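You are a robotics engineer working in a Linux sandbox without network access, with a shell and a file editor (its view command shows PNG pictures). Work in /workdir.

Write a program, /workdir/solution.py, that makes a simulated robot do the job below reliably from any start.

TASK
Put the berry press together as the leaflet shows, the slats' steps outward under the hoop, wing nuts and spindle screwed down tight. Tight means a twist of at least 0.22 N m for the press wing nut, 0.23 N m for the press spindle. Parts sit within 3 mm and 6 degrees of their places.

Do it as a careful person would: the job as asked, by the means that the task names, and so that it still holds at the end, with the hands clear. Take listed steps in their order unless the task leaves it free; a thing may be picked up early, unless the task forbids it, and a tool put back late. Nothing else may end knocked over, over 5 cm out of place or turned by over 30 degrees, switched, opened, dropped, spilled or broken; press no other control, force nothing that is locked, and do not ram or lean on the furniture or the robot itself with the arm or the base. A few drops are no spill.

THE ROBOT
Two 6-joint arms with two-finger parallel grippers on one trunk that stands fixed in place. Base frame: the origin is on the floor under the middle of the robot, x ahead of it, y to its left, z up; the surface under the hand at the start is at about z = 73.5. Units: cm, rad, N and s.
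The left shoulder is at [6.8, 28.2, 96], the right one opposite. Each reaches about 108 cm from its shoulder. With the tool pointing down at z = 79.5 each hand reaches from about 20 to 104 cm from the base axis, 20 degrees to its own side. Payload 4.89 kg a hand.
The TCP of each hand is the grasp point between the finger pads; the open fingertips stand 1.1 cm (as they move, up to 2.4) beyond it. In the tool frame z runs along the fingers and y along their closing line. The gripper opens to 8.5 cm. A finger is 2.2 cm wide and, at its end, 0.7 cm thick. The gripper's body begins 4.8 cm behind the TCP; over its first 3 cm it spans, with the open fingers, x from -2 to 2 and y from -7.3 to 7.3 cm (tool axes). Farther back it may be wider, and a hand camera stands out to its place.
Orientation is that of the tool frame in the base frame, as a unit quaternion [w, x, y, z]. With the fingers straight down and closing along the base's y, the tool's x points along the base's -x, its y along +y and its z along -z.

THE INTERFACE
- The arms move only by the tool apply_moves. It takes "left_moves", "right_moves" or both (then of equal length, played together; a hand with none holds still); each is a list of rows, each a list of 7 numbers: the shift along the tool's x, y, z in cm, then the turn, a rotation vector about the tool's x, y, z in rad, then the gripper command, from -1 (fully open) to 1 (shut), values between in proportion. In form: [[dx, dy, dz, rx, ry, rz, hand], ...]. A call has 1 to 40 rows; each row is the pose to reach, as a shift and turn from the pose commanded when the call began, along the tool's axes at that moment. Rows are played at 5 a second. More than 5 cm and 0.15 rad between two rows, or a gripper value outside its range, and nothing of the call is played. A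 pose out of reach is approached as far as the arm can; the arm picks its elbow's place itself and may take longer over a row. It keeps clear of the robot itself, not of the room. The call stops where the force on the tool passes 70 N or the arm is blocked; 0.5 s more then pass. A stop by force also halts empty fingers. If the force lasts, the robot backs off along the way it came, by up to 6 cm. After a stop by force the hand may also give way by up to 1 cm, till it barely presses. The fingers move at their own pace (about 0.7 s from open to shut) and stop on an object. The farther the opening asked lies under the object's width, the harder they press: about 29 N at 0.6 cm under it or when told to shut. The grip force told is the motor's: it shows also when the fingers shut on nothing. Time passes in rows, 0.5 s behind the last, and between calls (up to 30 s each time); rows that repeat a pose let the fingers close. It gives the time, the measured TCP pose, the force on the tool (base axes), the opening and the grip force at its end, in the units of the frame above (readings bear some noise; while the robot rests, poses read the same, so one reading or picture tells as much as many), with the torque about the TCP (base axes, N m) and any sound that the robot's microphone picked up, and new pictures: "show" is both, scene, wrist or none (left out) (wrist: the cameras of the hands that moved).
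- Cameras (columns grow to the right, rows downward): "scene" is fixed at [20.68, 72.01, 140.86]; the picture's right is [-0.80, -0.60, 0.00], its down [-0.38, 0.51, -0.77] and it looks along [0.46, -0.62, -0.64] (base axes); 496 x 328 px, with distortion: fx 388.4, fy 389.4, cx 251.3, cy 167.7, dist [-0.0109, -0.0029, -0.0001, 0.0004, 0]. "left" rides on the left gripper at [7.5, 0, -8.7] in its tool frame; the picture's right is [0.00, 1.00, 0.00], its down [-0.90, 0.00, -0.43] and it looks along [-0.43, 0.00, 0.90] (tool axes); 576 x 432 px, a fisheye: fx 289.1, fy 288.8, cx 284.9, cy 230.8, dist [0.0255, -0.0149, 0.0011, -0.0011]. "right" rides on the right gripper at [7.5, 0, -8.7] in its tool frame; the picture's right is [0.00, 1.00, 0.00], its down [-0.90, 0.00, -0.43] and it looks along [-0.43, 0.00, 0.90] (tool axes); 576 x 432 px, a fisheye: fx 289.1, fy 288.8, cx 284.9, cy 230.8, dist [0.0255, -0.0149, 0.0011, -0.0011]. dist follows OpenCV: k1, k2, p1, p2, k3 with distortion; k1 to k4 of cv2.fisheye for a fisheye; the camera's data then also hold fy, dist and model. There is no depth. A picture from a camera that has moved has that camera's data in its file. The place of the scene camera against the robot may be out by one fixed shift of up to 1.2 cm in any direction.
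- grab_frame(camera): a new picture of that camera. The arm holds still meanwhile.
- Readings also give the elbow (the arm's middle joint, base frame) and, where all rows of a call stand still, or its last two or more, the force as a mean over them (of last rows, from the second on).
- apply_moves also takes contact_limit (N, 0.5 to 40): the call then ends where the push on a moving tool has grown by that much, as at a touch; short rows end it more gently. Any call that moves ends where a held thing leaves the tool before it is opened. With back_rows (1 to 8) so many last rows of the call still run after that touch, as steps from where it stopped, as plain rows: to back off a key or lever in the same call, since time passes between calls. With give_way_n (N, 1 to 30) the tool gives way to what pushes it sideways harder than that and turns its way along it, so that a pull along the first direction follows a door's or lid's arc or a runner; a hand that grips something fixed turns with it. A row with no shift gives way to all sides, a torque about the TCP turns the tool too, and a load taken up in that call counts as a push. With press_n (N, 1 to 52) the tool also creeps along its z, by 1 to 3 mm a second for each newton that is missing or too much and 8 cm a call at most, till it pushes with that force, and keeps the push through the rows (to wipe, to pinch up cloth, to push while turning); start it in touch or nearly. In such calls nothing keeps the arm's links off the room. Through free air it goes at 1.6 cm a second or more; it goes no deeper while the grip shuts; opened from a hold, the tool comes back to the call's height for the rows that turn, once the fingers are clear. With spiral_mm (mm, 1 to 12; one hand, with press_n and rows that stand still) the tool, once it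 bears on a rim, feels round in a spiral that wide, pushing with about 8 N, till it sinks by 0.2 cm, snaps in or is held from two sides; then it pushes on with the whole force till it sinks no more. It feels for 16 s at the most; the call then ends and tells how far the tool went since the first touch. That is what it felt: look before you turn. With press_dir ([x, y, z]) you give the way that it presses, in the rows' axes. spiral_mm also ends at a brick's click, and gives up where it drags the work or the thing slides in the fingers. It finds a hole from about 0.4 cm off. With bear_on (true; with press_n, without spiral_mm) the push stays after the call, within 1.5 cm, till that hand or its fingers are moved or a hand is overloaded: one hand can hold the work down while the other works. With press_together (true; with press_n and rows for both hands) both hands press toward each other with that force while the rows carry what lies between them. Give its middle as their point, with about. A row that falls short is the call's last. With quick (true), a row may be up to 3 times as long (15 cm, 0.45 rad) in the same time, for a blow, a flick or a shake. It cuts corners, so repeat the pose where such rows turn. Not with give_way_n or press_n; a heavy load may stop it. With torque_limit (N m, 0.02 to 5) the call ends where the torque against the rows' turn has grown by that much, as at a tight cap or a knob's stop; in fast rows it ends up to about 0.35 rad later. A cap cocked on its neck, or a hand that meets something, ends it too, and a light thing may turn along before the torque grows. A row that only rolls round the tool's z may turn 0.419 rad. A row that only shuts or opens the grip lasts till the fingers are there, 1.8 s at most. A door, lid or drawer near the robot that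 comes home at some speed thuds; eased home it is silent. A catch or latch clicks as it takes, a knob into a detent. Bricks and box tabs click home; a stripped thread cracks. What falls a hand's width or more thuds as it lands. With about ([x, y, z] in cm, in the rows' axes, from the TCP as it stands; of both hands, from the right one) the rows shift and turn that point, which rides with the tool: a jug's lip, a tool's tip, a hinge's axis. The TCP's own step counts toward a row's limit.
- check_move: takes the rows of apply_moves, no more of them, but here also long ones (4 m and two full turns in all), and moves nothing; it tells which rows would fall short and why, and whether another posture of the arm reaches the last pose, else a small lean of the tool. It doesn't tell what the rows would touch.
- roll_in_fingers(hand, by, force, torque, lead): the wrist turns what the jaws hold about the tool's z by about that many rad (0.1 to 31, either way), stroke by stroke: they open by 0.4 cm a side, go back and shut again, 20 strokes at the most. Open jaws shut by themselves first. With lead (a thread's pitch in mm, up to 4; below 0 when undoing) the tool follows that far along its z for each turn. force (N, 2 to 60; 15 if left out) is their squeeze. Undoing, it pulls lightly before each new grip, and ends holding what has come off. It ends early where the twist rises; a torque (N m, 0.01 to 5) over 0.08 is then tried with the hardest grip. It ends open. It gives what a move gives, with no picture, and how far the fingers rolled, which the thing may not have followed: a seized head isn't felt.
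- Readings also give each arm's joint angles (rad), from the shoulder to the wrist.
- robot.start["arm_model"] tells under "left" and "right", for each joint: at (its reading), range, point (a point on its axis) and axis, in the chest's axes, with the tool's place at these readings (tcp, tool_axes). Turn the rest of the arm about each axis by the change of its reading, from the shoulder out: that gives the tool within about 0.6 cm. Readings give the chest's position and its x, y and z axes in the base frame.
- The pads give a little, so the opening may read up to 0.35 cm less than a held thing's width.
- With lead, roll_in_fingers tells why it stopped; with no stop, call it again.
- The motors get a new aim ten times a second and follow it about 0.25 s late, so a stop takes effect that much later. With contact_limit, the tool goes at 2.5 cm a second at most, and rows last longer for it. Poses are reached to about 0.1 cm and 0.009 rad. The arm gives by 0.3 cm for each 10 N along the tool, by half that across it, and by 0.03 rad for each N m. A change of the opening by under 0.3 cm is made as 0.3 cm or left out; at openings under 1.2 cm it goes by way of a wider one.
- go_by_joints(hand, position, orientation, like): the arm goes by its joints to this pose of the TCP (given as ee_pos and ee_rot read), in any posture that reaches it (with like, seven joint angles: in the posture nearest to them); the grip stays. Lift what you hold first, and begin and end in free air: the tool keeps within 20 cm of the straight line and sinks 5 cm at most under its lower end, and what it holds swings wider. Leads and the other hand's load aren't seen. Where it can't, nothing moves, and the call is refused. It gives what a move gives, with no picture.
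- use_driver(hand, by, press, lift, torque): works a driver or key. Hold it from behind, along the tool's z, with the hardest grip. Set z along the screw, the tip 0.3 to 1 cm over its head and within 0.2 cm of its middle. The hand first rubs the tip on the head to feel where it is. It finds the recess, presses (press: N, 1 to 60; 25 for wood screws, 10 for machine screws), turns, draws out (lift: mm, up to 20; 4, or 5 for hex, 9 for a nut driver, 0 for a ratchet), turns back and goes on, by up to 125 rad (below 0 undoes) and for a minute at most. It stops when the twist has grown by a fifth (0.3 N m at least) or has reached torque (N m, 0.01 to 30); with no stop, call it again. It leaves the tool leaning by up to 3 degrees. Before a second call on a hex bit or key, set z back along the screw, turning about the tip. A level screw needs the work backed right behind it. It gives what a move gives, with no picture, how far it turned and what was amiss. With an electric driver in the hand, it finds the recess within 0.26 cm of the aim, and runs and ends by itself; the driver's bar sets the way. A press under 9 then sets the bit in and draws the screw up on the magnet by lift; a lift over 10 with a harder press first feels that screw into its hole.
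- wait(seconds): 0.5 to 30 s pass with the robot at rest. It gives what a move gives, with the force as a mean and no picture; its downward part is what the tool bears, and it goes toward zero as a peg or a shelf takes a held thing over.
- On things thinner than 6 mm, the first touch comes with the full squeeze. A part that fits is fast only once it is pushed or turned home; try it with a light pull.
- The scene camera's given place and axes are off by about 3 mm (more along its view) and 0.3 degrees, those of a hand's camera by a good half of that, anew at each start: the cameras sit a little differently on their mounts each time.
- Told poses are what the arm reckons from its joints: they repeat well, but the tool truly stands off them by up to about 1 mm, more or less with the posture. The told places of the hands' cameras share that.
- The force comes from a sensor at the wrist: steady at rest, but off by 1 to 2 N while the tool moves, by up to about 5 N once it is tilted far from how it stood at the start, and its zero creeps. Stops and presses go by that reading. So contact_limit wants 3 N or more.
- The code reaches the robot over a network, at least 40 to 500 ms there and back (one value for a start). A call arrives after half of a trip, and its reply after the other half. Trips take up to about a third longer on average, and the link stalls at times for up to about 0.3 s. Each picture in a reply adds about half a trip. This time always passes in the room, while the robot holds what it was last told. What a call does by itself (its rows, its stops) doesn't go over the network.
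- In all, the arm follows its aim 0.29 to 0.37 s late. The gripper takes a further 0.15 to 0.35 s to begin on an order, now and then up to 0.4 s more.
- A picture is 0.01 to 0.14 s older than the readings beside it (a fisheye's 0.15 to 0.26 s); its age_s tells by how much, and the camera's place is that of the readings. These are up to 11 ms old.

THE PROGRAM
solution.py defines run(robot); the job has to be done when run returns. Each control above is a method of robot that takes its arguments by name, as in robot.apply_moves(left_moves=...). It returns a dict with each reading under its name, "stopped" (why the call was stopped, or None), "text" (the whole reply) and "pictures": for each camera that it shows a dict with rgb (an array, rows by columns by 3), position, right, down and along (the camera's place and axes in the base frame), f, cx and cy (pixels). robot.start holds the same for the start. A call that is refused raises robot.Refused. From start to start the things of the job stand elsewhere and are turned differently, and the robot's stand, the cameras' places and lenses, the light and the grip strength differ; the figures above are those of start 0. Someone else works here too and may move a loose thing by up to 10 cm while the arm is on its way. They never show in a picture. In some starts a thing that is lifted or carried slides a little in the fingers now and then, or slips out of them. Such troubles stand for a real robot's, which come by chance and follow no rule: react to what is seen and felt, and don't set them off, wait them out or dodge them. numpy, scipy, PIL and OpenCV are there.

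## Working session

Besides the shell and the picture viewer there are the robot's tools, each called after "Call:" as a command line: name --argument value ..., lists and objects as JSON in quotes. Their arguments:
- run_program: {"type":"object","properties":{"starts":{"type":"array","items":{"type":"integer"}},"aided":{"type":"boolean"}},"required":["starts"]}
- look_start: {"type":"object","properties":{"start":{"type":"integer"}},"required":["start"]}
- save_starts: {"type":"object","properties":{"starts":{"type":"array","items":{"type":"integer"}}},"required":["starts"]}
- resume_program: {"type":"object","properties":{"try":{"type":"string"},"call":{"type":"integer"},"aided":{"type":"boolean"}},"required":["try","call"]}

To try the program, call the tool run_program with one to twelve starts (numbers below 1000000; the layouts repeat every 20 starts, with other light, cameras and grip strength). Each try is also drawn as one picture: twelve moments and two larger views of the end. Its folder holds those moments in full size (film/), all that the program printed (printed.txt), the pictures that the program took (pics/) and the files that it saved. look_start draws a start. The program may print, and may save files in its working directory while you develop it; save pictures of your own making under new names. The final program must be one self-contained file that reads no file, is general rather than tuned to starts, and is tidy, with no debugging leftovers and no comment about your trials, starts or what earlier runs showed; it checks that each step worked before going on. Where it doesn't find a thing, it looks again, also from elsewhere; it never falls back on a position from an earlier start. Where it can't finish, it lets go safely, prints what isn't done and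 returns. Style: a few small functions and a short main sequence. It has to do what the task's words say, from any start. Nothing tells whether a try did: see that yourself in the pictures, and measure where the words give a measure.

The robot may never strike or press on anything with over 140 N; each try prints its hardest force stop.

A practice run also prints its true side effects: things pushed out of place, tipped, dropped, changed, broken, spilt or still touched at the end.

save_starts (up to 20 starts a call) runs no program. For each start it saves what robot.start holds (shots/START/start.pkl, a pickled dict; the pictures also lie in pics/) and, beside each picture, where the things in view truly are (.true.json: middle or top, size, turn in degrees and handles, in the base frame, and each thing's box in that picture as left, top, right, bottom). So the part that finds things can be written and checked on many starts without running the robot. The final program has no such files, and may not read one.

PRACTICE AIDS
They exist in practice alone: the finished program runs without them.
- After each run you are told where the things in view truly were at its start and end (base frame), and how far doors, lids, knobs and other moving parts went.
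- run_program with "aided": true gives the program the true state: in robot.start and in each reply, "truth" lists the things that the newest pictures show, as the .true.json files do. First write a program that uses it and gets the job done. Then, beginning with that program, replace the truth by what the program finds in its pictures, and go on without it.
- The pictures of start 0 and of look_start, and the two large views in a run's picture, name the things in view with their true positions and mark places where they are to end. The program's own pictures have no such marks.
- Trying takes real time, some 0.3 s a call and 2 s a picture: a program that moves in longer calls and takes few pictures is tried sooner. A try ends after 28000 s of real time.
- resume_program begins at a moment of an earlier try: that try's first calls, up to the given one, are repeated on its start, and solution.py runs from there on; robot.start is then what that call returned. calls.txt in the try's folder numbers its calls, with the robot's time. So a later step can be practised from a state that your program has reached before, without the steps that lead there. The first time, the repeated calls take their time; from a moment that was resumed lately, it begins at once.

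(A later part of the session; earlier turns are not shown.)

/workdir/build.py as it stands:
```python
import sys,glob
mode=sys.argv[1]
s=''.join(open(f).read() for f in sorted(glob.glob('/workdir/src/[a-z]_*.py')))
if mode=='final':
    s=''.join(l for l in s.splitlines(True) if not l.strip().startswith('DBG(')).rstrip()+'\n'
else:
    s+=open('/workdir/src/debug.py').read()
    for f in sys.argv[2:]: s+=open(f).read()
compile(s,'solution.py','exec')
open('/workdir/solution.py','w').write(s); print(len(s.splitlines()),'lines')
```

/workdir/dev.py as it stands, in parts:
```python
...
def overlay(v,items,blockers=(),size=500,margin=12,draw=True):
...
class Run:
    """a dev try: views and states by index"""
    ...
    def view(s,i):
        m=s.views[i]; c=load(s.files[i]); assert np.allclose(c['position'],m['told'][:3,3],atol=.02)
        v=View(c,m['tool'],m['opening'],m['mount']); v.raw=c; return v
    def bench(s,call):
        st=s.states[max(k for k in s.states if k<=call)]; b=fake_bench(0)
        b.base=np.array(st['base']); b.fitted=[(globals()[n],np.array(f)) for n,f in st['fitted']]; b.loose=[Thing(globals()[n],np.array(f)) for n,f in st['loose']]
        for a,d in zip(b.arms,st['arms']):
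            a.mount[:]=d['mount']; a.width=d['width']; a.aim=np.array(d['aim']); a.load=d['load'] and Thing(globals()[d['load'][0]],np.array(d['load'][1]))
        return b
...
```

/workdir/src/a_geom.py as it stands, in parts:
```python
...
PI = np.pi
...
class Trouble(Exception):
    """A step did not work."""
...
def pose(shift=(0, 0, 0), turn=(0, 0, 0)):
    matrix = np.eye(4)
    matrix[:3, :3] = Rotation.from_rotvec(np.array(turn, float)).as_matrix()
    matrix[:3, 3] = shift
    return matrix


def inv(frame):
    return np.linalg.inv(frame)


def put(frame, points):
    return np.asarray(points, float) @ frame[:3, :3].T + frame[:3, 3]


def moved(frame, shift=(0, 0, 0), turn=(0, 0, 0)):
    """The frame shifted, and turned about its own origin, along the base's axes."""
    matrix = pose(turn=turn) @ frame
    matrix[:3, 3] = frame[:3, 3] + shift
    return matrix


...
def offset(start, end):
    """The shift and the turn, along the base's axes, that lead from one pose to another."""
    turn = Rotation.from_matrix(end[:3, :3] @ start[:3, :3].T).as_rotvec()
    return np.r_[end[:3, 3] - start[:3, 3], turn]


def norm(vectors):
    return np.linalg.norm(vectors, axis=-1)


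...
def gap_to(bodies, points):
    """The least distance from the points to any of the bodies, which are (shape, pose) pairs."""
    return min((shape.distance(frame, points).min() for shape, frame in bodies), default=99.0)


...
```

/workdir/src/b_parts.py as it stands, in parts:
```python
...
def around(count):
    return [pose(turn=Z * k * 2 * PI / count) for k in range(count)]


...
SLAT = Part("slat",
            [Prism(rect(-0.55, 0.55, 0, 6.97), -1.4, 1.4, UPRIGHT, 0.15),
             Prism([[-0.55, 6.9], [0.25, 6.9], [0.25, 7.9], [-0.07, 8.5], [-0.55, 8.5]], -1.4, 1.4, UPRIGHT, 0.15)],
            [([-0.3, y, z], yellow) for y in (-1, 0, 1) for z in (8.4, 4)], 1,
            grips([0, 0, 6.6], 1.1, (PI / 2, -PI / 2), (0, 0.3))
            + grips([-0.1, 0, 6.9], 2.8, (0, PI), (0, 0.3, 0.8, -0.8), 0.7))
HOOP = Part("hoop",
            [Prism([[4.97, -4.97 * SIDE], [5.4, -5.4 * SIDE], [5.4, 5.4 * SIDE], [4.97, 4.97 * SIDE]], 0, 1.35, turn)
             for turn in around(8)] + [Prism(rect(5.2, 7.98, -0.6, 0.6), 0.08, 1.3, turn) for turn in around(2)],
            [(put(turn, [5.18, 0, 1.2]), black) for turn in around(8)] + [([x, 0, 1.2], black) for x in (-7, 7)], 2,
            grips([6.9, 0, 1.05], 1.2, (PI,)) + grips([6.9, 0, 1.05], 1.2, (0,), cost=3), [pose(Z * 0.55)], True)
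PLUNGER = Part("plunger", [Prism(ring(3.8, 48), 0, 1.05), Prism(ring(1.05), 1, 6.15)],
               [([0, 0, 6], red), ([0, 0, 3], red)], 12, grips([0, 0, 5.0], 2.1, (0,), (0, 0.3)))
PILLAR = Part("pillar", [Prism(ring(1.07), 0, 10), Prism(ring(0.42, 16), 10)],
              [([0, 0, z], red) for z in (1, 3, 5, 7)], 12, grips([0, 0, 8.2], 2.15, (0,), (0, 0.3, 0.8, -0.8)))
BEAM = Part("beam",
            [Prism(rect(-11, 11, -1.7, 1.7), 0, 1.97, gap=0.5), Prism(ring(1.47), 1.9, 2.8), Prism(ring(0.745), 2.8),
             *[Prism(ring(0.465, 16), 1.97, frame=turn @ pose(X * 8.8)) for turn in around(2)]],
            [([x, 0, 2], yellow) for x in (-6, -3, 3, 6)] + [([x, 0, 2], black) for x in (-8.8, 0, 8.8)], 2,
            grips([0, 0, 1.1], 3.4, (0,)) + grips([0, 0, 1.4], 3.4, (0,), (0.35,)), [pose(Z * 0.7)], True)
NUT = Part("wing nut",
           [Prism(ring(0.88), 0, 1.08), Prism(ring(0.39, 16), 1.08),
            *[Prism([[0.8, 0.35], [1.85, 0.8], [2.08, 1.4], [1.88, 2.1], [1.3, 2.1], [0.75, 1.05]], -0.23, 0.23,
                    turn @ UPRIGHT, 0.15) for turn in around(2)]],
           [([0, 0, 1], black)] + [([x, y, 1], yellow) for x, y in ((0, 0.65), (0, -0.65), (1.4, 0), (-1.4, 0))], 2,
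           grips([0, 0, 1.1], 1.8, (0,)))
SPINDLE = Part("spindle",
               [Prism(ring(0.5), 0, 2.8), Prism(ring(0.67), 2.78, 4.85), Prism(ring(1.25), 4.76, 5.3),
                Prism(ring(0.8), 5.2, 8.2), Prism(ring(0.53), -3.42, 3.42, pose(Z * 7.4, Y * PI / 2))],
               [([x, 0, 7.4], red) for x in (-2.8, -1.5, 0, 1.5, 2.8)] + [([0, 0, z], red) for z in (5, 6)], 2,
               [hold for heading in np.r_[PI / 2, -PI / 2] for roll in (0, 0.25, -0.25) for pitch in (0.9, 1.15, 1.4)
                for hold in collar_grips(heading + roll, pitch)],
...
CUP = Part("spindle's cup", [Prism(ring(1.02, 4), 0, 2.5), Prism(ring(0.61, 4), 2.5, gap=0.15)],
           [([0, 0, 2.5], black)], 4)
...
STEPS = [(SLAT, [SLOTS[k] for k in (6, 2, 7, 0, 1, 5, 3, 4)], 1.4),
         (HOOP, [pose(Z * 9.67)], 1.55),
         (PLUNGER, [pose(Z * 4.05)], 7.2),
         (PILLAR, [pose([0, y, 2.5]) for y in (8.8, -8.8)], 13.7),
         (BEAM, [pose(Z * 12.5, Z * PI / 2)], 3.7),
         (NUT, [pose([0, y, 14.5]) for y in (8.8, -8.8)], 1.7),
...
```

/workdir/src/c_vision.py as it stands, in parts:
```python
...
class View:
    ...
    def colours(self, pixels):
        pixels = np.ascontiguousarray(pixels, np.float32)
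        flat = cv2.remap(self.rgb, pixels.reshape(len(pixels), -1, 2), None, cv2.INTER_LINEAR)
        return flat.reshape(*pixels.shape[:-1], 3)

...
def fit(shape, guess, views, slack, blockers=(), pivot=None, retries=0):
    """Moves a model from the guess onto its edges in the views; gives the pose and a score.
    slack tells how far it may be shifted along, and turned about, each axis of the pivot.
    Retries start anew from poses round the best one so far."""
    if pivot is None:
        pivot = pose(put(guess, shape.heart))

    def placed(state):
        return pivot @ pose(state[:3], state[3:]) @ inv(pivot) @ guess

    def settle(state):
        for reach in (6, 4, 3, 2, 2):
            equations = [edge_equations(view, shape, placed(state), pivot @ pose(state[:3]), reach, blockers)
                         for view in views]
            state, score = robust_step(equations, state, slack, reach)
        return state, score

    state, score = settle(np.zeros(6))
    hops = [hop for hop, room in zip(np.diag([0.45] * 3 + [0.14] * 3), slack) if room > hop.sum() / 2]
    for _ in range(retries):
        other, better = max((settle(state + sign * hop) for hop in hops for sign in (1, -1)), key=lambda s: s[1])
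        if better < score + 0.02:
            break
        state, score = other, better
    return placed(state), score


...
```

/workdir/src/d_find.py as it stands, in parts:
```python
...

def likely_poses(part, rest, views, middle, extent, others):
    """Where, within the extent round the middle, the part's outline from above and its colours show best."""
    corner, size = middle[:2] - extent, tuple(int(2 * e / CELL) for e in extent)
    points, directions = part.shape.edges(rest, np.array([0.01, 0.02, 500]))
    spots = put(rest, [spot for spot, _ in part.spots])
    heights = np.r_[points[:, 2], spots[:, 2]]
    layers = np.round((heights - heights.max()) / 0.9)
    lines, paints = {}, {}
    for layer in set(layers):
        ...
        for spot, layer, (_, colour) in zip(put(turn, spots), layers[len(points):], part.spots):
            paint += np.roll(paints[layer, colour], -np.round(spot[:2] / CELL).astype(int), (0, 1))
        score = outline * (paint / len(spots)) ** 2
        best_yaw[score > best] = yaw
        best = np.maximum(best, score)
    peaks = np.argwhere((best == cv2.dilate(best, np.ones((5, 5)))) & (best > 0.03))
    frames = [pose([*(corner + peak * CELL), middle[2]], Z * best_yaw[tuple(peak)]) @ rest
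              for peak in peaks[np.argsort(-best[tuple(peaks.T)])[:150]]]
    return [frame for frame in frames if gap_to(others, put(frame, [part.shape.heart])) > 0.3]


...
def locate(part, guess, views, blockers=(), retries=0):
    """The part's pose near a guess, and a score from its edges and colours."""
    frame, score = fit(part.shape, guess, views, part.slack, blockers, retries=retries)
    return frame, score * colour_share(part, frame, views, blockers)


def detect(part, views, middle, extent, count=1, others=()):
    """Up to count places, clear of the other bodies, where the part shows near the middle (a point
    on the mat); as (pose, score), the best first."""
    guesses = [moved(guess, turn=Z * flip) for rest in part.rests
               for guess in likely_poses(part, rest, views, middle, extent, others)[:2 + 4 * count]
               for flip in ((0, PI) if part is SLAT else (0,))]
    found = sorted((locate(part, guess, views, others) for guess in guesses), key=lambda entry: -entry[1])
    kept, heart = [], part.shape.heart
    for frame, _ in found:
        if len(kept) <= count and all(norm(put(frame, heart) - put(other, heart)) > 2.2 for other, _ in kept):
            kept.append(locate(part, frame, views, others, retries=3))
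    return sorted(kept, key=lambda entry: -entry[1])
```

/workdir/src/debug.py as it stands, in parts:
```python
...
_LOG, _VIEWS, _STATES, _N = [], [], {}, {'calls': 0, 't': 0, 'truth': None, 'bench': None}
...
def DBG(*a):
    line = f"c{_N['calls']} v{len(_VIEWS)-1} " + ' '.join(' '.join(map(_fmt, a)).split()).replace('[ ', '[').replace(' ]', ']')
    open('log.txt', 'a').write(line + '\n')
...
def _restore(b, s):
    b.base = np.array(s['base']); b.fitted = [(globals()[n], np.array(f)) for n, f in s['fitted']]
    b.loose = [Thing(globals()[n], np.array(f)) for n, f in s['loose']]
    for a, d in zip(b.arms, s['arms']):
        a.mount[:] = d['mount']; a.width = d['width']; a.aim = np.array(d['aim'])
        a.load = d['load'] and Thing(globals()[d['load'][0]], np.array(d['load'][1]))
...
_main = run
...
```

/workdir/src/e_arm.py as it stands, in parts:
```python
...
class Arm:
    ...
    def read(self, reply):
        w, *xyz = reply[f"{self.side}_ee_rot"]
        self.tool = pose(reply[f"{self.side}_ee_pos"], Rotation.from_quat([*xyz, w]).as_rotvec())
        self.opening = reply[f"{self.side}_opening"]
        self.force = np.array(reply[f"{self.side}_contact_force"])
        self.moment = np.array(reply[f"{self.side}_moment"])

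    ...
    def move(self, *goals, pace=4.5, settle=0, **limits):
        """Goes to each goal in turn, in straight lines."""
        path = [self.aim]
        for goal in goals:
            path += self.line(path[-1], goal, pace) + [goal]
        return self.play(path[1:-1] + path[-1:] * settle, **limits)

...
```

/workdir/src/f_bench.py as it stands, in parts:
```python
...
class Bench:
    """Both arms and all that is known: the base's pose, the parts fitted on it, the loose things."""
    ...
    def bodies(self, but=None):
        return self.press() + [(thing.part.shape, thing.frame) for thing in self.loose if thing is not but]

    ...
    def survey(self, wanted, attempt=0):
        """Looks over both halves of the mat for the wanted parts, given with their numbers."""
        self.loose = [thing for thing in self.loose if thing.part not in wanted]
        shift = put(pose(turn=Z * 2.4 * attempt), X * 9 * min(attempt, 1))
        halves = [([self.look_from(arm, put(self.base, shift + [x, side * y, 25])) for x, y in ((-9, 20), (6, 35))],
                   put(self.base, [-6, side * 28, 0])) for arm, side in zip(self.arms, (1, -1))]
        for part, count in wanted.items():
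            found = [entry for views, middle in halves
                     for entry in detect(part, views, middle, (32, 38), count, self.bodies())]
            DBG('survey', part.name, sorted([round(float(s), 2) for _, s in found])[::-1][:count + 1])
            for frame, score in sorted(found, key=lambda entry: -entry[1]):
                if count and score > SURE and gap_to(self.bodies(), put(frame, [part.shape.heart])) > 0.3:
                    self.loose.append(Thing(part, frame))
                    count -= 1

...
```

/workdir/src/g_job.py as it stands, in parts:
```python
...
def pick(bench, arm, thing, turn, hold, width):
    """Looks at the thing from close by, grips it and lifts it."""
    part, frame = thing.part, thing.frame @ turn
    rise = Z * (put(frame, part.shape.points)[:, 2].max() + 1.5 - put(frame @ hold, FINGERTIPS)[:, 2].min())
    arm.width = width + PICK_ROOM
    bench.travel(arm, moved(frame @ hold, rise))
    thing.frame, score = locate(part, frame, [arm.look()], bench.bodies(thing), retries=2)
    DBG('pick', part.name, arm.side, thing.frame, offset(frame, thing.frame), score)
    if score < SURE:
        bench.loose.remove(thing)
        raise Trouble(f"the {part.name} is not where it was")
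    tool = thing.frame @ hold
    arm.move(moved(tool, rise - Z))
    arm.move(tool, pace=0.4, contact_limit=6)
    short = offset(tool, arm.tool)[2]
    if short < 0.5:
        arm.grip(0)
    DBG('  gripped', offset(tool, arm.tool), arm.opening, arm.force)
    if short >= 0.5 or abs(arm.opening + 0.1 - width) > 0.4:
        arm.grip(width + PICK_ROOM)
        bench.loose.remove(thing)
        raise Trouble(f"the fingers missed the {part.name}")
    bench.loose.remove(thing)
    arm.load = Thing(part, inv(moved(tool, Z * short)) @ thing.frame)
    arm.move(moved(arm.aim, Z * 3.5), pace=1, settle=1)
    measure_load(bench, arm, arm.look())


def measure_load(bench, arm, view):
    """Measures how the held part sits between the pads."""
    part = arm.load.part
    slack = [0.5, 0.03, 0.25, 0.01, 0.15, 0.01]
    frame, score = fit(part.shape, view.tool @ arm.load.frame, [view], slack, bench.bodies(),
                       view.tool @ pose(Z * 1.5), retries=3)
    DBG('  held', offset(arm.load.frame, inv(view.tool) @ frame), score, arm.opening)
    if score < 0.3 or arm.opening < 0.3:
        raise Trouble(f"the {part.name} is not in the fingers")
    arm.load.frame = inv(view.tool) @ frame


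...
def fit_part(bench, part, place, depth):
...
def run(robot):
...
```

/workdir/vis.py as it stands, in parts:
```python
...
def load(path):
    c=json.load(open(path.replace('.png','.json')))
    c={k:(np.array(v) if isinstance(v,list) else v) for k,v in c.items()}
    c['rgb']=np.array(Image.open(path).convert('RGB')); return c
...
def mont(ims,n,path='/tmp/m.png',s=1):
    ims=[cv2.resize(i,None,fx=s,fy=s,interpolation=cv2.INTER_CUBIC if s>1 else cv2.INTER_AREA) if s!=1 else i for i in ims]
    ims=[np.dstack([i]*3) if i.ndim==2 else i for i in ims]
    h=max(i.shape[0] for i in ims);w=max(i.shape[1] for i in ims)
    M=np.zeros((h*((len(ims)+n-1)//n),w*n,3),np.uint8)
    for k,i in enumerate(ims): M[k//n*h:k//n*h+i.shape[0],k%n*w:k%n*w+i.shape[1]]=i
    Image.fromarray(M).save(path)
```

View /tmp/m.png

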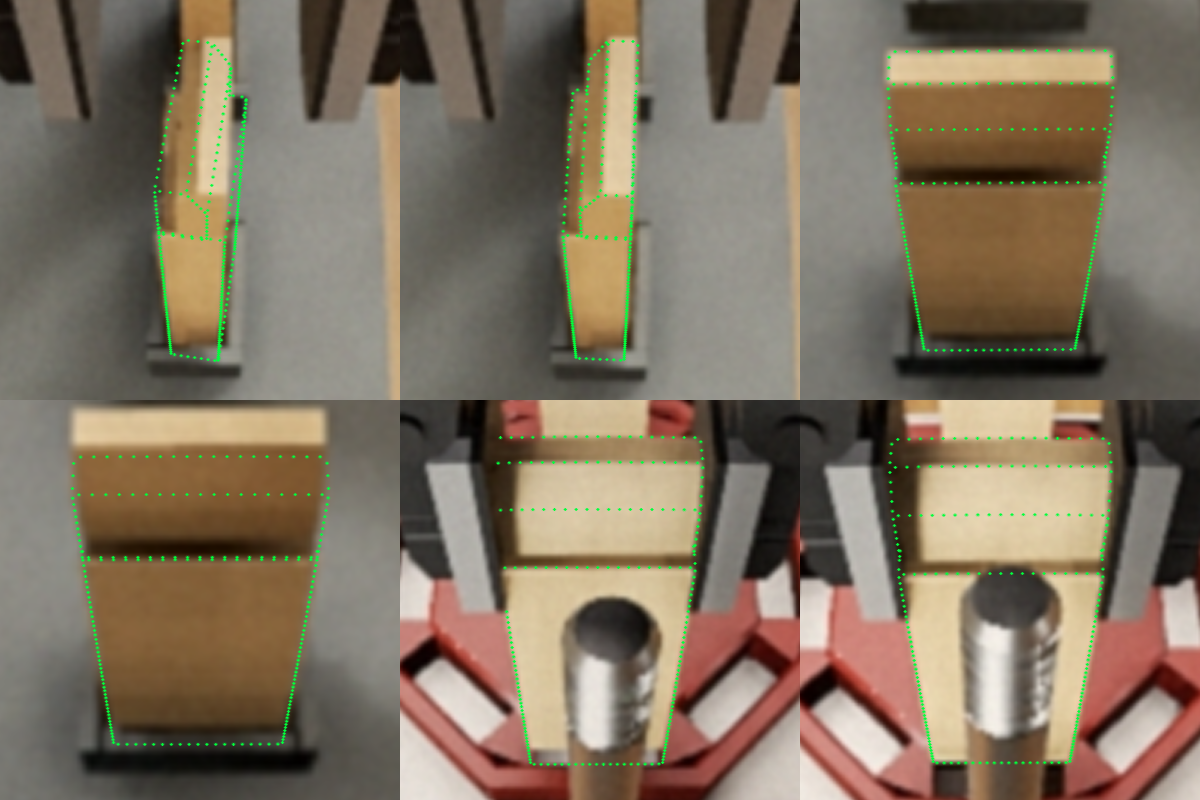

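```bash
cd /workdir && python3 - <<'E'
import re
def sub(f,a,b):
    s=open(f).read(); assert a in s,(f,a); open(f,'w').write(s.replace(a,b))
sub('src/d_find.py','''    """The part's pose near a guess, and a score from its edges and colours."""
    frame, score = fit(part.shape, guess, views, part.slack, blockers, retries=retries)
''','''    """The part's pose near a guess, and a score from its edges and colours. A slat is tried both ways round."""
    frame, score = max((fit(part.shape, guess @ turn, views, part.slack, blockers, retries=retries)
                        for turn in around(2 if part is SLAT else 1)), key=lambda entry: entry[1])
''')
sub('src/d_find.py','''    guesses = [moved(guess, turn=Z * flip) for rest in part.rests
               for guess in likely_poses(part, rest, views, middle, extent, others)[:2 + 4 * count]
               for flip in ((0, PI) if part is SLAT else (0,))]
''','''    guesses = [guess for rest in part.rests
               for guess in likely_poses(part, rest, views, middle, extent, others)[:2 + 4 * count]]
''')
sub('src/f_bench.py','''        for part, count in wanted.items():
''','''        for part in filter(wanted.get, (BEAM, HOOP, PLUNGER, PILLAR, SPINDLE, NUT, SLAT, CUP)):
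            count = wanted[part]
''')
sub('src/g_job.py','''    tool = thing.frame @ hold
    arm.move(moved(tool, rise - Z))
''','''    if norm(offset(frame, thing.frame)[3:]) > 0.5 and part.turns < 4:
        raise Trouble(f"the {part.name} lies another way")
    tool = thing.frame @ hold
    arm.move(moved(tool, rise - Z))
''')
E
python3 build.py dev
```

```text
938 lines
```

Call:
run_program --starts '[0]'

```text
start 0: the program crashed; ended at 363 s after 170 calls; force stops 0; side effects: berry base is still touched; picture: runs/006_start0/film.png
truly, at the start (base frame, cm): berry press base middle [66.4, 6.5, 82.5], turned -90.0 degrees; basket slat middle [67.5, 46.0, 78.6], turned 180.0 degrees; basket slat middle [67.5, 39.2, 78.6], turned 180.0 degrees; basket slat middle [67.5, 32.4, 78.6], turned 180.0 degrees; basket slat middle [67.5, 25.6, 78.6], turned 180.0 degrees; basket slat middle [75.0, 46.0, 78.6], turned 180.0 degrees; basket slat middle [75.0, 39.2, 78.6], turned 180.0 degrees; basket slat middle [75.0, 32.4, 78.6], turned 180.0 degrees; basket slat middle [75.0, 25.6, 78.6], turned 180.0 degrees; basket hoop middle [56.7, 39.2, 75.5], turned 78.0 degrees; pressing plunger middle [73.0, -16.0, 77.5], turned -90.0 degrees; press pillar middle [74.5, -25.5, 79.4], turned -90.0 degrees; press pillar middle [74.5, -32.5, 79.4], turned -90.0 degrees; press beam middle [51.5, -22.5, 76.6], turned -90.0 degrees; press wing nut middle [60.9, -26.4, 75.4], turned 33.0 degrees; press wing nut middle [57.4, -20.7, 75.4], turned -151.0 degrees
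truly, at the end (base frame, cm): berry press base middle [66.4, 6.5, 82.5], turned -90.0 degrees; basket slat middle [67.6, 11.1, 81.2], turned 90.0 degrees; basket slat middle [70.7, 3.1, 81.2], turned -46.0 degrees; basket slat middle [70.8, 9.7, 81.2], turned 45.0 degrees; basket slat middle [64.2, 9.8, 81.2], turned 135.0 degrees; basket slat middle [67.5, 1.8, 81.2], turned -90.0 degrees; basket slat middle [75.0, 39.2, 78.6], turned 180.0 degrees; basket slat middle [72.1, 6.5, 81.2], turned 0.0 degrees; basket slat middle [64.2, 3.2, 81.2], turned -135.0 degrees; basket hoop middle [56.8, 39.2, 75.5], turned 78.0 degrees; pressing plunger middle [73.0, -16.0, 77.5], turned -90.0 degrees; press pillar middle [74.5, -25.5, 79.4], turned -90.0 degrees; press pillar middle [74.5, -32.5, 79.4], turned -90.0 degrees; press beam middle [51.5, -22.5, 76.6], turned -90.0 degrees; press wing nut middle [60.9, -26.4, 75.4], turned 33.0 degrees; press wing nut middle [57.4, -20.7, 75.4], turned -151.0 degrees
Traceback (most recent call last):
  File "solution.py", line 933, in run
    try: _main(_Spy(robot))
         ~~~~~^^^^^^^^^^^^^
  File "solution.py", line 881, in run
    fit_part(bench, part, place, depth)
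    ~~~~~~~~^^^^^^^^^^^^^^^^^^^^^^^^^^^
  File "solution.py", line 866, in fit_part
    pick(bench, arm, *choice)
    ~~~~^^^^^^^^^^^^^^^^^^^^^
  File "solution.py", line 776, in pick
    raise Trouble(f"the {part.name} is not where it was")
<run_path>.Trouble: the slat is not where it was
```

```bash
cd /workdir && grep -v -e survey -e " base " runs/006_start0/log.txt | sed -n '18,200p' | cut -c1-170
```

```text
c56 v21 miss [-0. -0.1 0.01]d[-0.3 0.1 -0.3] lag [-0.03 0.02 -0.03]d[-0. -0.2 0.3]
c58 v21 lowered [0. 0. 0.] 0.03 [0.02 -0.03 0.03]d[-0. -0.3 0.4] [0.2 0.3 0.] [-0.05 0.03 0.03]
c61 v22 placed [0.04 0.04 0.09]d[0.2 0.1 -0.1] 0.79
c61 v22 PLAN slat 0.35 left [0. 0. 8.15]r[-90. 0. 180.] 1.10
c63 v23 pick slat left [67.61 39.06 74.31]r[179.8 0.1 0.] [-0.04 -0.07 0.]d[-0. 0. 0.3] 0.77
c66 v23 gripped [0.11 -0. -0.06]d[-0.1 0.5 -0.3] 1.09 [-0.5 -0.2 -0.1]
c68 v24 held [0.04 0. -0.14]d[0. -0.3 -0.1] 0.75 1.09
c70 v25 held [0. -0.03 0.]d[-0.1 -0. -0.2] 0.72 1.09
c70 v25 miss [0.09 0.14 0.02]d[0.2 -0. 0.3] lag [-0.09 -0.02 -0.02]d[-0.2 -0. -0.4]
c72 v26 held [0.02 0.01 0.]d[0.1 -0. 0.1] 0.73 1.09
c72 v26 miss [0.09 -0. 0.03]d[0.1 0. 0.4] lag [-0.06 0.02 -0.03]d[-0.1 0.1 -0.3]
c74 v26 lowered [0. 0. 0.] 0.07 [-0.01 -0.06 0.07]d[-0.2 -0.1 -0.4] [0.3 0. 0.3] [0. -0.02 0.04]
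c77 v27 placed [0.01 0.02 0.06]d[0.3 -0.6 -0.2] 0.73
c77 v27 PLAN slat 0.40 left [-0. 0. 8.15]r[90. 0. 180.] 1.10
c79 v28 pick slat left [75.05 32.43 74.31]r[179.7 -0. 0.] [-0.07 0.16 0.]d[0. -0. -0.4] 0.78
c82 v28 gripped [-0.09 0.01 0.06]d[-0. 0.2 0.1] 1.12 [-0.2 0. 0.2]
c84 v29 held [0.01 -0.06 -0.05]d[0.6 -0.3 0.1] 0.73 1.12
c86 v30 held [0.08 0.03 0.01]d[-0.1 -0.4 0.3] 0.81 1.09
c86 v30 miss [0.02 -0.13 0.07]d[0.3 -0. 0.2] lag [-0.05 0. -0.06]d[0. 0.1 0.2]
c88 v30 lowered [0. 0. 0.] 1.28 [-0.04 -0.01 1.28]d[0.2 0.3 -0.2] [-0.4 0.9 -0.9] [-0.03 -0.06 0.]
c90 v30 lowered [0. 0.07 0.] 0.18 [-0.03 0.03 0.18]d[-0.3 -0. 0.3] [0.5 0.8 0.] [-0.14 0. 0.02]
c93 v31 placed [-0.02 0.14 0.07]d[0.3 -0.1 0.4] 0.80
c93 v31 PLAN slat 0.37 left [-0. 0. 8.15]r[90. 0. 180.] 1.10
c95 v32 pick slat left [67.55 32.44 74.31]r[179.8 -0.1 0.] [-0.04 0.15 0.]d[0. 0. 0.2] 0.79
c98 v32 gripped [-0.01 -0.01 0.08]d[0.3 0. -0.1] 1.12 [-0.1 -0.3 0.2]
c100 v33 held [0.08 -0.01 -0.1]d[0.2 0.1 0.2] 0.80 1.09
c102 v34 held [0.3 -0.05 -0.02]d[0.3 2. 0.] 0.70 1.09
c102 v34 miss [0.3 -0.25 -0.]d[-1.6 -1.6 0.1] lag [-0.03 0.01 -0.02]d[0.4 0.1 0.1]
c104 v35 held [-0.3 0.02 -0.02]d[-0.1 -2. 0.1] 0.69 1.09
c104 v35 miss [-0.23 0.23 0.01]d[1.2 1.5 0.2] lag [0. -0.03 -0.05]d[0.2 -0. -0.1]
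c106 v36 held [0.32 -0.02 0.]d[0.2 2.2 0.] 0.68 1.09
c106 v36 miss [0.29 -0.26 -0.]d[-1.6 -1.8 0.2] lag [-0.03 -0.01 0.]d[0.2 0.1 -0.2]
c108 v37 held [-0.04 0. 0.03]d[0. -0.3 0.1] 0.69 1.09
c108 v37 miss [-0.01 0.05 0.06]d[-0.1 -0. 0.3] lag [0.01 -0.05 -0.04]d[0.3 0.2 -0.2]
c110 v37 lowered [0. 0. 0.] 1.24 [0.03 -0.01 1.24]d[0.1 0. -0.3] [-0.1 -0.1 0.5] [-0.01 -0.06 0.02]
c112 v37 lowered [0. 0.07 0.] 1.12 [-0.08 -0.01 1.12]d[0.1 0. 0.2] [-0.9 0.5 0.] [0.06 -0.03 0.]
c114 v37 lowered [-0.07 0. 0.] 1.24 [0.04 -0. 1.24]d[0.1 0. 0.2] [-0.1 0.3 0.5] [-0.08 -0.03 0.01]
c116 v37 lowered [-0. -0.07 0.] 1.24 [0.02 0.04 1.24]d[-0. 0. -0.3] [-1.2 0.1 1.5] [-0.02 -0.14 0.03]
c118 v37 lowered [0.07 -0. 0.] 1.24 [0.03 -0.07 1.24]d[-0. 0. -0.3] [-0.3 0.3 0.9] [-0.05 -0.04 0.01]
c120 v37 lowered [0. 0.14 0.] 1.07 [-0.01 0.03 1.07]d[0.1 0. 0.2] [-0.5 -0.1 -0.7] [0.06 -0.04 0.02]
c122 v37 lowered [-0.1 0.1 0.] 1.14 [0.03 -0.01 1.14]d[0. -0.1 0.2] [-0.3 0.9 0.1] [-0.03 -0.03 0.02]
c124 v37 lowered [-0.14 0. 0.] 1.20 [-0.03 0.01 1.2]d[-0.1 0.3 -0.3] [0.2 0. 0.6] [0.11 -0.04 0.01]
c126 v37 lowered [-0.1 -0.1 0.] 1.23 [0.05 -0.03 1.23]d[-0.2 -0.5 0.2] [-0.2 -0.3 0.3] [0.01 -0.05 0.01]
c128 v37 lowered [-0. -0.14 0.] 1.24 [0.07 -0.01 1.24]d[0.2 -0.1 -0.3] [-1.1 -0.1 0.7] [0. -0.14 0.01]
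c130 v37 lowered [0.1 -0.1 0.] 1.23 [-0.11 -0.06 1.23]d[-0.2 0.2 0.2] [-0.6 -0.2 0.2] [-0.02 -0.09 0.02]
c132 v37 lowered [0.14 -0. 0.] 1.25 [0.01 0. 1.25]d[0.1 -0.1 -0.3] [-0.5 -0.4 0.4] [0.02 -0.03 0.]
c134 v37 lowered [0.1 0.1 0.] 1.17 [0. 0. 1.17]d[0. -0.1 0.2] [-0.1 -0.4 0.3] [-0.02 0.07 0.02]
c136 v37 lowered [0. 0.22 0.] 0.04 [0.05 -0. 0.04]d[0.1 -0.1 -0.3] [-0.4 0.3 0.2] [-0.04 -0.03 0.02]
c139 v38 placed [0.07 -0. 0.06]d[-0.2 -0.2 0.7] 0.62
c139 v38 PLAN slat 0.42 left [0. 0. 8.15]r[-90. 0. 180.] 1.10
c141 v39 pick slat left [75.08 25.4 74.31]r[179.6 -0.1 0.] [-0.01 -0.07 0.]d[0. -0. -0.9] 0.77
c144 v39 gripped [-0.07 0.04 -0.03]d[0.2 0.2 0.1] 1.09 [-0.2 0.5 0.1]
c146 v40 held [-0.02 0.04 -0.12]d[-0.4 -0.3 -0.] 0.76 1.09
c148 v41 held [0.01 0.03 -0.01]d[-0.1 -0.2 0.1] 0.66 1.09
c148 v41 miss [0.02 -0.03 -0.04]d[-0. -0.1 -0.] lag [0.01 0. 0.04]d[0.1 0.3 0.2]
c150 v41 lowered [0. 0. 0.] 0.04 [0.03 0.02 0.04]d[0. 0.1 0.] [-0.1 -0.4 0.8] [0.01 -0.03 0.02]
c153 v42 placed [-0.15 0.02 0.]d[-0.2 1.1 -0.1] 0.64
c153 v42 PLAN slat 0.52 left [0. 0. 8.15]r[-90. 0. 180.] 1.10
c155 v43 pick slat left [67.56 25.42 74.31]r[179.8 0. 0.1] [-0.03 -0.07 0.]d[0. 0. -1.5] 0.78
c158 v43 gripped [-0.14 0. 0.]d[0.1 0.2 0.] 1.12 [-0.5 0.3 0.]
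c160 v44 held [0.02 0.09 -0.11]d[-0.8 -0.4 0.1] 0.78 1.12
c162 v45 held [0.02 0.02 -0.03]d[-0.1 -0.2 0.] 0.69 1.12
c162 v45 miss [0.09 -0. -0.07]d[0.1 -0.2 -0.3] lag [-0.11 -0. 0.04]d[0.1 0.2 0.4]
c164 v45 lowered [0. 0. 0.] 0.06 [-0.05 -0.04 0.06]d[-0.2 0.1 -0.2] [-0.4 0. 0.] [-0.05 -0.09 0.05]
c167 v46 placed [-0.05 0.02 0.05]d[0. -0.1 0.3] 0.76
c167 v46 PLAN slat 146.93 right [0.34 0. 8.33]r[0. 17.2 180.] 2.80
c170 v47 pick slat right [68.51 3.03 74.3]r[-5.5 -0. -0.] [0.56 -0.15 -0.]d[-0. 0. -3.3] 0.00
c170 v47 CRASH Traceback (most recent call last): File "solution.py", line 933, in run try: _main(_Spy(robot)) ~~~~~^^^^^^^^^^^^^ File "solution.py", line 881, in run fit
c170 v47 END real 405.04 cpu 56.51
```

```bash
cd /workdir && cat > ed.py <<'E'
def sub(f,a,b):
    f='/workdir/src/'+f; s=open(f).read(); assert s.count(a)==1,(f,s.count(a),a); open(f,'w').write(s.replace(a,b))
E
cat > resume.py <<'E'
"""python3 resume.py TRY CALL body.py : builds a dev solution that restores the bench state and runs body (def main(bench))"""
import sys,pickle,subprocess
d,call,body=sys.argv[1],int(sys.argv[2]),sys.argv[3]
S=pickle.load(open(f'/workdir/runs/{d}/dbg.pkl','rb'))['states']
st=S[max(k for k in S if k<=call)]
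open('/tmp/_x.py','w').write(f"\n_ST={st!r}\n"+open(body).read()+f"\ndef _main(robot):\n    _N['calls']={call}\n    bench=Bench(robot); _restore(bench,_ST); main(bench)\n")
subprocess.run(['python3','/workdir/build.py','dev','/tmp/_x.py'])
E
python3 - <<'E'
exec(open('/workdir/ed.py').read())
sub('d_find.py','''    return [frame for frame in frames if gap_to(others, put(frame, [part.shape.heart])) > 0.3]
''','''    return [frame for frame in frames if is_apart(part, frame, others)]
''')
sub('d_find.py','''def likely_poses(''','''def is_apart(part, frame, others):
    """Whether the part could lie there without being inside one of the other bodies."""
    return (gap_to(others, put(frame, [part.shape.heart])) > 0.3
            and gap_to(others, put(frame, part.shape.points[::9])) > -0.6)


def likely_poses(''')
sub('f_bench.py','''gap_to(self.bodies(), put(frame, [part.shape.heart])) > 0.3:''','''is_apart(part, frame, self.bodies()):''')
sub('g_job.py','''    slack = [0.5, 0.03, 0.25, 0.01, 0.15, 0.01]
    frame, score = fit(part.shape, view.tool @ arm.load.frame, [view], slack, bench.bodies(),
                       view.tool @ pose(Z * 1.5), retries=3)
''','''    (frame, score), (slipped, better) = (
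        fit(part.shape, view.tool @ arm.load.frame, [view], slack, bench.bodies(), view.tool @ pose(Z * 1.5), retries=3)
        for slack in ([0.03, 0.03, 0.03, 0.003, 0.002, 0.003], [0.5, 0.03, 0.25, 0.01, 0.15, 0.01]))
    DBG('  slip?', offset(arm.load.frame, inv(view.tool) @ slipped), better)
    if better > score + 0.08:
        frame, score = slipped, better
''')
E
sed -n 160,171p runs/006_start0/calls.txt | cut -c1-150
cat > /tmp/b.py <<'E'
def main(bench):
    bench.survey({SLAT:1})
    fit_part(bench, SLAT, STEPS[0][1][7], STEPS[0][2])
    for part, places, depth in STEPS[1:5]:
        for place in places:
            fit_part(bench, part, place, depth)
E
python3 resume.py 006_start0 167 /tmp/b.py
```

```text
160 335.9 s grab_frame
161 340.4 s apply_moves
162 340.4 s grab_frame
163 341.5 s apply_moves
164 345.9 s apply_moves
165 347.5 s apply_moves
166 349.2 s apply_moves
167 349.2 s grab_frame
168 355.3 s apply_moves
169 363.2 s apply_moves
170 363.4 s grab_frame
959 lines
```

Call:
resume_program --try "006_start0" --call 167

```text
start 0: the program crashed; ended at 388 s after 17 calls; force stops 0; side effects: berry slat5 is still touched; picture: runs/007_start0/film.png
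truly, at the start (base frame, cm): berry press base middle [66.4, 6.5, 82.5], turned -90.0 degrees; basket slat middle [67.5, 46.0, 78.6], turned 180.0 degrees; basket slat middle [67.5, 39.2, 78.6], turned 180.0 degrees; basket slat middle [67.5, 32.4, 78.6], turned 180.0 degrees; basket slat middle [67.5, 25.6, 78.6], turned 180.0 degrees; basket slat middle [75.0, 46.0, 78.6], turned 180.0 degrees; basket slat middle [75.0, 39.2, 78.6], turned 180.0 degrees; basket slat middle [75.0, 32.4, 78.6], turned 180.0 degrees; basket slat middle [75.0, 25.6, 78.6], turned 180.0 degrees; basket hoop middle [56.7, 39.2, 75.5], turned 78.0 degrees; pressing plunger middle [73.0, -16.0, 77.5], turned -90.0 degrees; press pillar middle [74.5, -25.5, 79.4], turned -90.0 degrees; press pillar middle [74.5, -32.5, 79.4], turned -90.0 degrees; press beam middle [51.5, -22.5, 76.6], turned -90.0 degrees; press wing nut middle [60.9, -26.4, 75.4], turned 33.0 degrees; press wing nut middle [57.4, -20.7, 75.4], turned -151.0 degrees
truly, at the end (base frame, cm): berry press base middle [66.4, 6.5, 82.5], turned -90.0 degrees; basket slat middle [67.6, 11.1, 81.2], turned 90.0 degrees; basket slat middle [70.7, 3.2, 81.2], turned -46.0 degrees; basket slat middle [70.8, 9.8, 81.2], turned 45.0 degrees; basket slat middle [64.2, 9.8, 81.2], turned 135.0 degrees; basket slat middle [67.4, 1.9, 81.2], turned -90.0 degrees; basket slat middle [74.9, 39.2, 82.0], turned -179.0 degrees; basket slat middle [72.1, 6.5, 81.2], turned 0.0 degrees; basket slat middle [64.2, 3.2, 81.2], turned -135.0 degrees; basket hoop middle [56.8, 39.2, 75.5], turned 78.0 degrees; pressing plunger middle [73.0, -16.0, 77.5], turned -90.0 degrees; press pillar middle [74.5, -32.5, 79.4], turned -90.0 degrees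; press beam middle [51.5, -22.5, 76.6], turned -90.0 degrees; press wing nut middle [60.9, -26.4, 75.4], turned 33.0 degrees; press wing nut middle [57.4, -20.7, 75.4], turned -151.0 degrees; press spindle middle [57.4, -32.0, 75.8], turned 163.0 degrees
Traceback (most recent call last):
  File "solution.py", line 942, in run
    try: _main(_Spy(robot))
         ~~~~~^^^^^^^^^^^^^
  File "solution.py", line 959, in _main
    bench=Bench(robot); _restore(bench,_ST); main(bench)
                                             ~~~~^^^^^^^
  File "solution.py", line 952, in main
    fit_part(bench, SLAT, STEPS[0][1][7], STEPS[0][2])
    ~~~~~~~~^^^^^^^^^^^^^^^^^^^^^^^^^^^^^^^^^^^^^^^^^^
  File "solution.py", line 875, in fit_part
    pick(bench, arm, *choice)
    ~~~~^^^^^^^^^^^^^^^^^^^^^
  File "solution.py", line 799, in pick
    measure_load(bench, arm, arm.look())
    ~~~~~~~~~~~~^^^^^^^^^^^^^^^^^^^^^^^^
  File "solution.py", line 805, in measure_load
    (frame, score), (slipped, better) = (
    ^^^^^^^^^^^^^^^^^^^^^^^^^^^^^^^^^
  File "solution.py", line 806, in <genexpr>
    fit(part.shape, view.tool @ arm.load.frame, [view], slack, bench.bodies(), view.tool @ pose(Z * 1.5), retries=3)
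    ~~~^^^^^^^^^^^^^^^^^^^^^^^^^^^^^^^^^^^^^^^^^^^^^^^^^^^^^^^^^^^^^^^^^^^^^^^^^^^^^^^^^^^^^^^^^^^^^^^^^^^^^^^^^^^^^
  File "solution.py", line 388, in fit
    other, better = max((settle(state + sign * hop) for hop in hops for sign in (1, -1)), key=lambda s: s[1])
                    ~~~^^^^^^^^^^^^^^^^^^^^^^^^^^^^^^^^^^^^^^^^^^^^^^^^^^^^^^^^^^^^^^^^^^^^^^^^^^^^^^^^^^^^^^
ValueError: max() iterable argument is empty
```

```bash
cd /workdir && python3 - <<'E'
exec(open('/workdir/ed.py').read())
sub('c_vision.py','for _ in range(retries):','for _ in range(retries if hops else 0):')
E
python3 resume.py 006_start0 167 /tmp/b.py
```

```text
959 lines
```

Call:
resume_program --try "006_start0" --call 167

```text
start 0: the program crashed; ended at 504 s after 75 calls; force stops 0; side effects: berry hoop is still touched; picture: runs/008_start0/film.png
truly, at the start (base frame, cm): berry press base middle [66.4, 6.5, 82.5], turned -90.0 degrees; basket slat middle [67.5, 46.0, 78.6], turned 180.0 degrees; basket slat middle [67.5, 39.2, 78.6], turned 180.0 degrees; basket slat middle [67.5, 32.4, 78.6], turned 180.0 degrees; basket slat middle [67.5, 25.6, 78.6], turned 180.0 degrees; basket slat middle [75.0, 46.0, 78.6], turned 180.0 degrees; basket slat middle [75.0, 39.2, 78.6], turned 180.0 degrees; basket slat middle [75.0, 32.4, 78.6], turned 180.0 degrees; basket slat middle [75.0, 25.6, 78.6], turned 180.0 degrees; basket hoop middle [56.7, 39.2, 75.5], turned 78.0 degrees; pressing plunger middle [73.0, -16.0, 77.5], turned -90.0 degrees; press pillar middle [74.5, -25.5, 79.4], turned -90.0 degrees; press pillar middle [74.5, -32.5, 79.4], turned -90.0 degrees; press beam middle [51.5, -22.5, 76.6], turned -90.0 degrees; press wing nut middle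 [60.9, -26.4, 75.4], turned 33.0 degrees; press wing nut middle [57.4, -20.7, 75.4], turned -151.0 degrees
truly, at the end (base frame, cm): berry press base middle [66.4, 6.5, 82.5], turned -90.0 degrees; basket slat middle [67.5, 11.2, 81.4], turned 90.0 degrees; basket slat middle [70.7, 3.2, 81.2], turned -46.0 degrees; basket slat middle [70.8, 9.8, 81.2], turned 45.0 degrees; basket slat middle [64.2, 9.8, 81.2], turned 135.0 degrees; basket slat middle [67.5, 1.9, 81.3], turned -90.0 degrees; basket slat middle [62.9, 6.5, 81.3], turned 180.0 degrees; basket slat middle [72.1, 6.5, 81.2], turned 0.0 degrees; basket slat middle [64.3, 3.3, 81.3], turned -135.0 degrees; basket hoop middle [67.6, 6.6, 85.5], turned 90.0 degrees; pressing plunger middle [73.0, -16.0, 77.5], turned -90.0 degrees; press pillar middle [74.5, -25.5, 79.4], turned -90.0 degrees; press pillar middle [74.5, -32.5, 79.4], turned -90.0 degrees; press beam middle [51.5, -22.5, 76.6], turned -90.0 degrees; press wing nut middle [60.9, -26.4, 75.4], turned 33.0 degrees; press wing nut middle [57.4, -20.7, 75.4], turned -151.0 degrees
Traceback (most recent call last):
  File "solution.py", line 942, in run
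    try: _main(_Spy(robot))
         ~~~~~^^^^^^^^^^^^^
  File "solution.py", line 959, in _main
    bench=Bench(robot); _restore(bench,_ST); main(bench)
                                             ~~~~^^^^^^^
  File "solution.py", line 955, in main
    fit_part(bench, part, place, depth)
    ~~~~~~~~^^^^^^^^^^^^^^^^^^^^^^^^^^^
  File "solution.py", line 877, in fit_part
    insert(bench, arm, place, depth)
    ~~~~~~^^^^^^^^^^^^^^^^^^^^^^^^^^
  File "solution.py", line 854, in insert
    raise Trouble(f"the {arm.load.part.name} does not go into its place")
<run_path>.Trouble: the hoop does not go into its place
```

```bash
cd /workdir; grep -v -e " base " runs/008_start0/log.txt | cut -c1-170
```

```text
c176 v3 survey slat [0.58, 0.44]
c176 v3 PLAN slat 0.34 left [0. 0. 8.15]r[-90. 0. 180.] 1.10
c179 v4 pick slat left [75.1 39.05 74.3]r[179.9 0. 0.1] [-0.05 -0.05 0.]d[-0. 0. -0.5] 0.79
c182 v4 gripped [-0.16 0.05 0.02]d[0.2 0.1 0.2] 1.12 [-0.6 0.2 0.1]
c184 v5 slip? [-0.1 0.06 -0.13]d[-0.5 -0.3 0.1] 0.76
c184 v5 held [-0.1 0.06 -0.13]d[-0.5 -0.3 0.1] 0.76 1.12
c186 v6 slip? [0.02 -0.01 -0.02]d[0. -0.3 -0.] 0.66
c186 v6 held [0.01 -0.01 0.01]d[0. -0. -0.] 0.64 1.09
c186 v6 miss [0.02 -0.02 0.05]d[-0.2 0. -0.8] lag [-0.01 0.01 -0.04]d[0.2 -0. 0.5]
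c188 v6 lowered [0. 0. 0.] 0.01 [0.01 -0.05 0.01]d[0. -0. 0.3] [0.6 -1.1 -0.4] [-0.03 0.02 0.01]
c191 v7 placed [-0.21 -0.01 -0.05]d[-0.3 1.9 0.2] 0.73
c191 v7 PLAN hoop 0.47 left [6.9 -0. 2.6]r[180. 0. 180.] 1.20
c193 v8 pick hoop left [56.82 39.16 74.86]r[-12.7 3.2 -3.1] [0.03 0.02 0.05]d[-0.3 0.1 -0.2] 0.56
c196 v8 gripped [-0.04 0.06 0.05]d[0.5 -0. 0.3] 1.20 [-0.7 -0.7 -0.3]
c198 v9 slip? [-0.08 0.01 0.]d[-0. -0.1 0.] 0.58
c198 v9 held [-0.06 0.01 -0.01]d[-0. -0. 0.] 0.54 1.20
c200 v10 slip? [0.03 -0.02 0.07]d[0.1 -0.4 -0.1] 0.54
c200 v10 held [0.01 -0.02 0.04]d[0. -0.1 -0.] 0.54 1.20
c200 v10 miss [0.01 -0.02 -0.]d[-0.2 -0.3 0.2] lag [0.04 0.06 0.01]d[0.2 0.3 -0.1]
c202 v10 lowered [0. 0. 0.] 0.92 [0.03 0.08 0.95]d[0.1 0.3 -0.2] [-0.6 -0.7 -2.6] [-0.03 -0.19 0.09]
c204 v10 lowered [0. 0.07 0.] 0.74 [0.03 -0.06 0.74]d[-0. 0. 0.2] [0.3 0.3 -2.2] [-0.04 -0.24 0.02]
c206 v10 lowered [-0.07 0. 0.] 1.77 [0.02 0. 1.77]d[-0. 0. -0.1] [0. -1.1 -0.7] [0.11 -0.12 0.03]
c208 v10 lowered [-0. -0.07 0.] 0.90 [-0.03 0. 0.86]d[-0. -0.3 0.2] [-0.6 0.1 -2.4] [-0.02 -0.19 -0.02]
c210 v10 lowered [0.07 -0. 0.] 0.81 [-0.06 0.03 0.84]d[0.1 0.3 -0.2] [-0.1 0.5 -2.2] [-0.09 -0.14 0.]
c212 v10 lowered [0. 0.14 0.] 0.53 [-0.03 -0.08 0.56]d[-0.1 0.3 0.1] [-1.5 -0.7 -1.6] [-0.03 -0.1 0.09]
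c214 v10 lowered [-0.1 0.1 0.] 0.76 [0.09 0.08 0.71]d[0.1 -0.4 -0.2] [-0.4 -0.3 -1.9] [0.05 -0.16 -0.01]
c216 v10 lowered [-0.14 0. 0.] 0.81 [0.01 -0.04 0.79]d[-0.2 -0.2 0.2] [-0.3 -0.5 -2.9] [0.07 -0.16 0.01]
c218 v10 lowered [-0.1 -0.1 0.] 0.85 [-0.04 0.06 0.85]d[0.3 0. -0.2] [-0.5 -0.6 -2.1] [0.08 -0.17 0.]
c220 v10 lowered [-0. -0.14 0.] 0.67 [-0.01 0.02 0.69]d[-0. 0.2 0.1] [-0.2 -0.6 -1.5] [0.16 -0.15 -0.02]
c222 v10 lowered [0.1 -0.1 0.] 0.60 [0.03 -0. 0.66]d[0.3 0.5 -0.1] [-0.5 -0.2 -1.9] [0.15 -0.08 -0.06]
c224 v10 lowered [0.14 -0. 0.] 0.77 [-0.05 -0.09 0.75]d[-0.5 -0.2 0.2] [-0.2 0.1 -3.] [-0.09 -0.12 0.03]
c226 v10 lowered [0.1 0.1 0.] 0.73 [0.01 0.03 0.69]d[0.2 -0.3 -0.2] [-1.2 0.7 -2.7] [0. -0.17 -0.02]
c228 v10 lowered [0. 0.22 0.] 0.54 [0.06 -0.01 0.54]d[-0.4 0. 0.1] [-0.6 -1.3 -2.8] [0.1 -0.15 0.02]
c230 v10 lowered [-0.16 0.16 0.] 0.74 [-0.02 -0. 0.76]d[0.1 0.2 0.1] [-0.7 -0.5 -2.7] [0.07 -0.2 0.02]
c232 v10 lowered [-0.22 0. 0.] 0.94 [0. 0.05 0.93]d[0.1 -0.1 -0.3] [-0.3 -0.6 -2.2] [0.04 -0.15 0.02]
c234 v10 lowered [-0.16 -0.16 0.] 1.14 [0.02 -0. 1.1]d[0.1 -0.3 0.1] [-0.5 -0.4 -2.8] [0.02 -0.17 0.01]
c236 v10 lowered [-0. -0.22 0.] 1.05 [-0.06 -0.02 1.05]d[-0.2 0. 0.1] [-0.1 0. -1.1] [0.03 -0.1 0.]
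c238 v10 lowered [0.16 -0.16 0.] 1.02 [-0.05 -0.05 1.02]d[-0.4 0. 0.2] [-0.5 -0.1 -1.8] [0. -0.09 0.04]
c240 v10 lowered [0.22 -0. 0.] 0.90 [0.02 0.01 0.92]d[0.1 0.2 -0.2] [-0.2 -0.1 -2.5] [-0.01 -0.17 0.01]
c242 v10 lowered [0.16 0.16 0.] 1.14 [-0.02 0.03 1.17]d[0.1 0.3 -0.1] [0.1 0.4 -2.8] [-0.09 -0.1 0.02]
c242 v10 CRASH Traceback (most recent call last): File "solution.py", line 942, in run try: _main(_Spy(robot)) ~~~~~^^^^^^^^^^^^^ File "solution.py", line 959, in _main b
c242 v10 END real 210.52 cpu 7.56
```

```bash
cd /workdir && head -3 runs/008_start0/calls.txt; tail -3 runs/008_start0/calls.txt; ls runs/008_start0/pics | head -8; cat > /tmp/t.py <<'E'
exec(open('dev.py').read())
R=Run('runs/008_start0')
ims=[]
v=R.view(10); b=R.bench(200); a=b.arms[0]
ims.append(overlay(v,[(HOOP.shape,v.tool@a.load.frame)],size=600,draw=False))
im=cv2.imread(sorted(glob.glob('runs/008_start0/film.png'))[0])[600:,640:,::-1]
ims.append(cv2.resize(im[:,120:520],(600,600)))
mont(ims,2)
E
python3 - < /tmp/t.py
```

```text
1 0.1 s grab_frame
2 0.1 s grab_frame
3 9.9 s apply_moves
240 499.6 s apply_moves
241 500.5 s apply_moves
242 503.5 s apply_moves
198_left.json
198_left.png
200_left.json
200_left.png
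202_left.json
202_left.png
205_right.json
205_right.png
```

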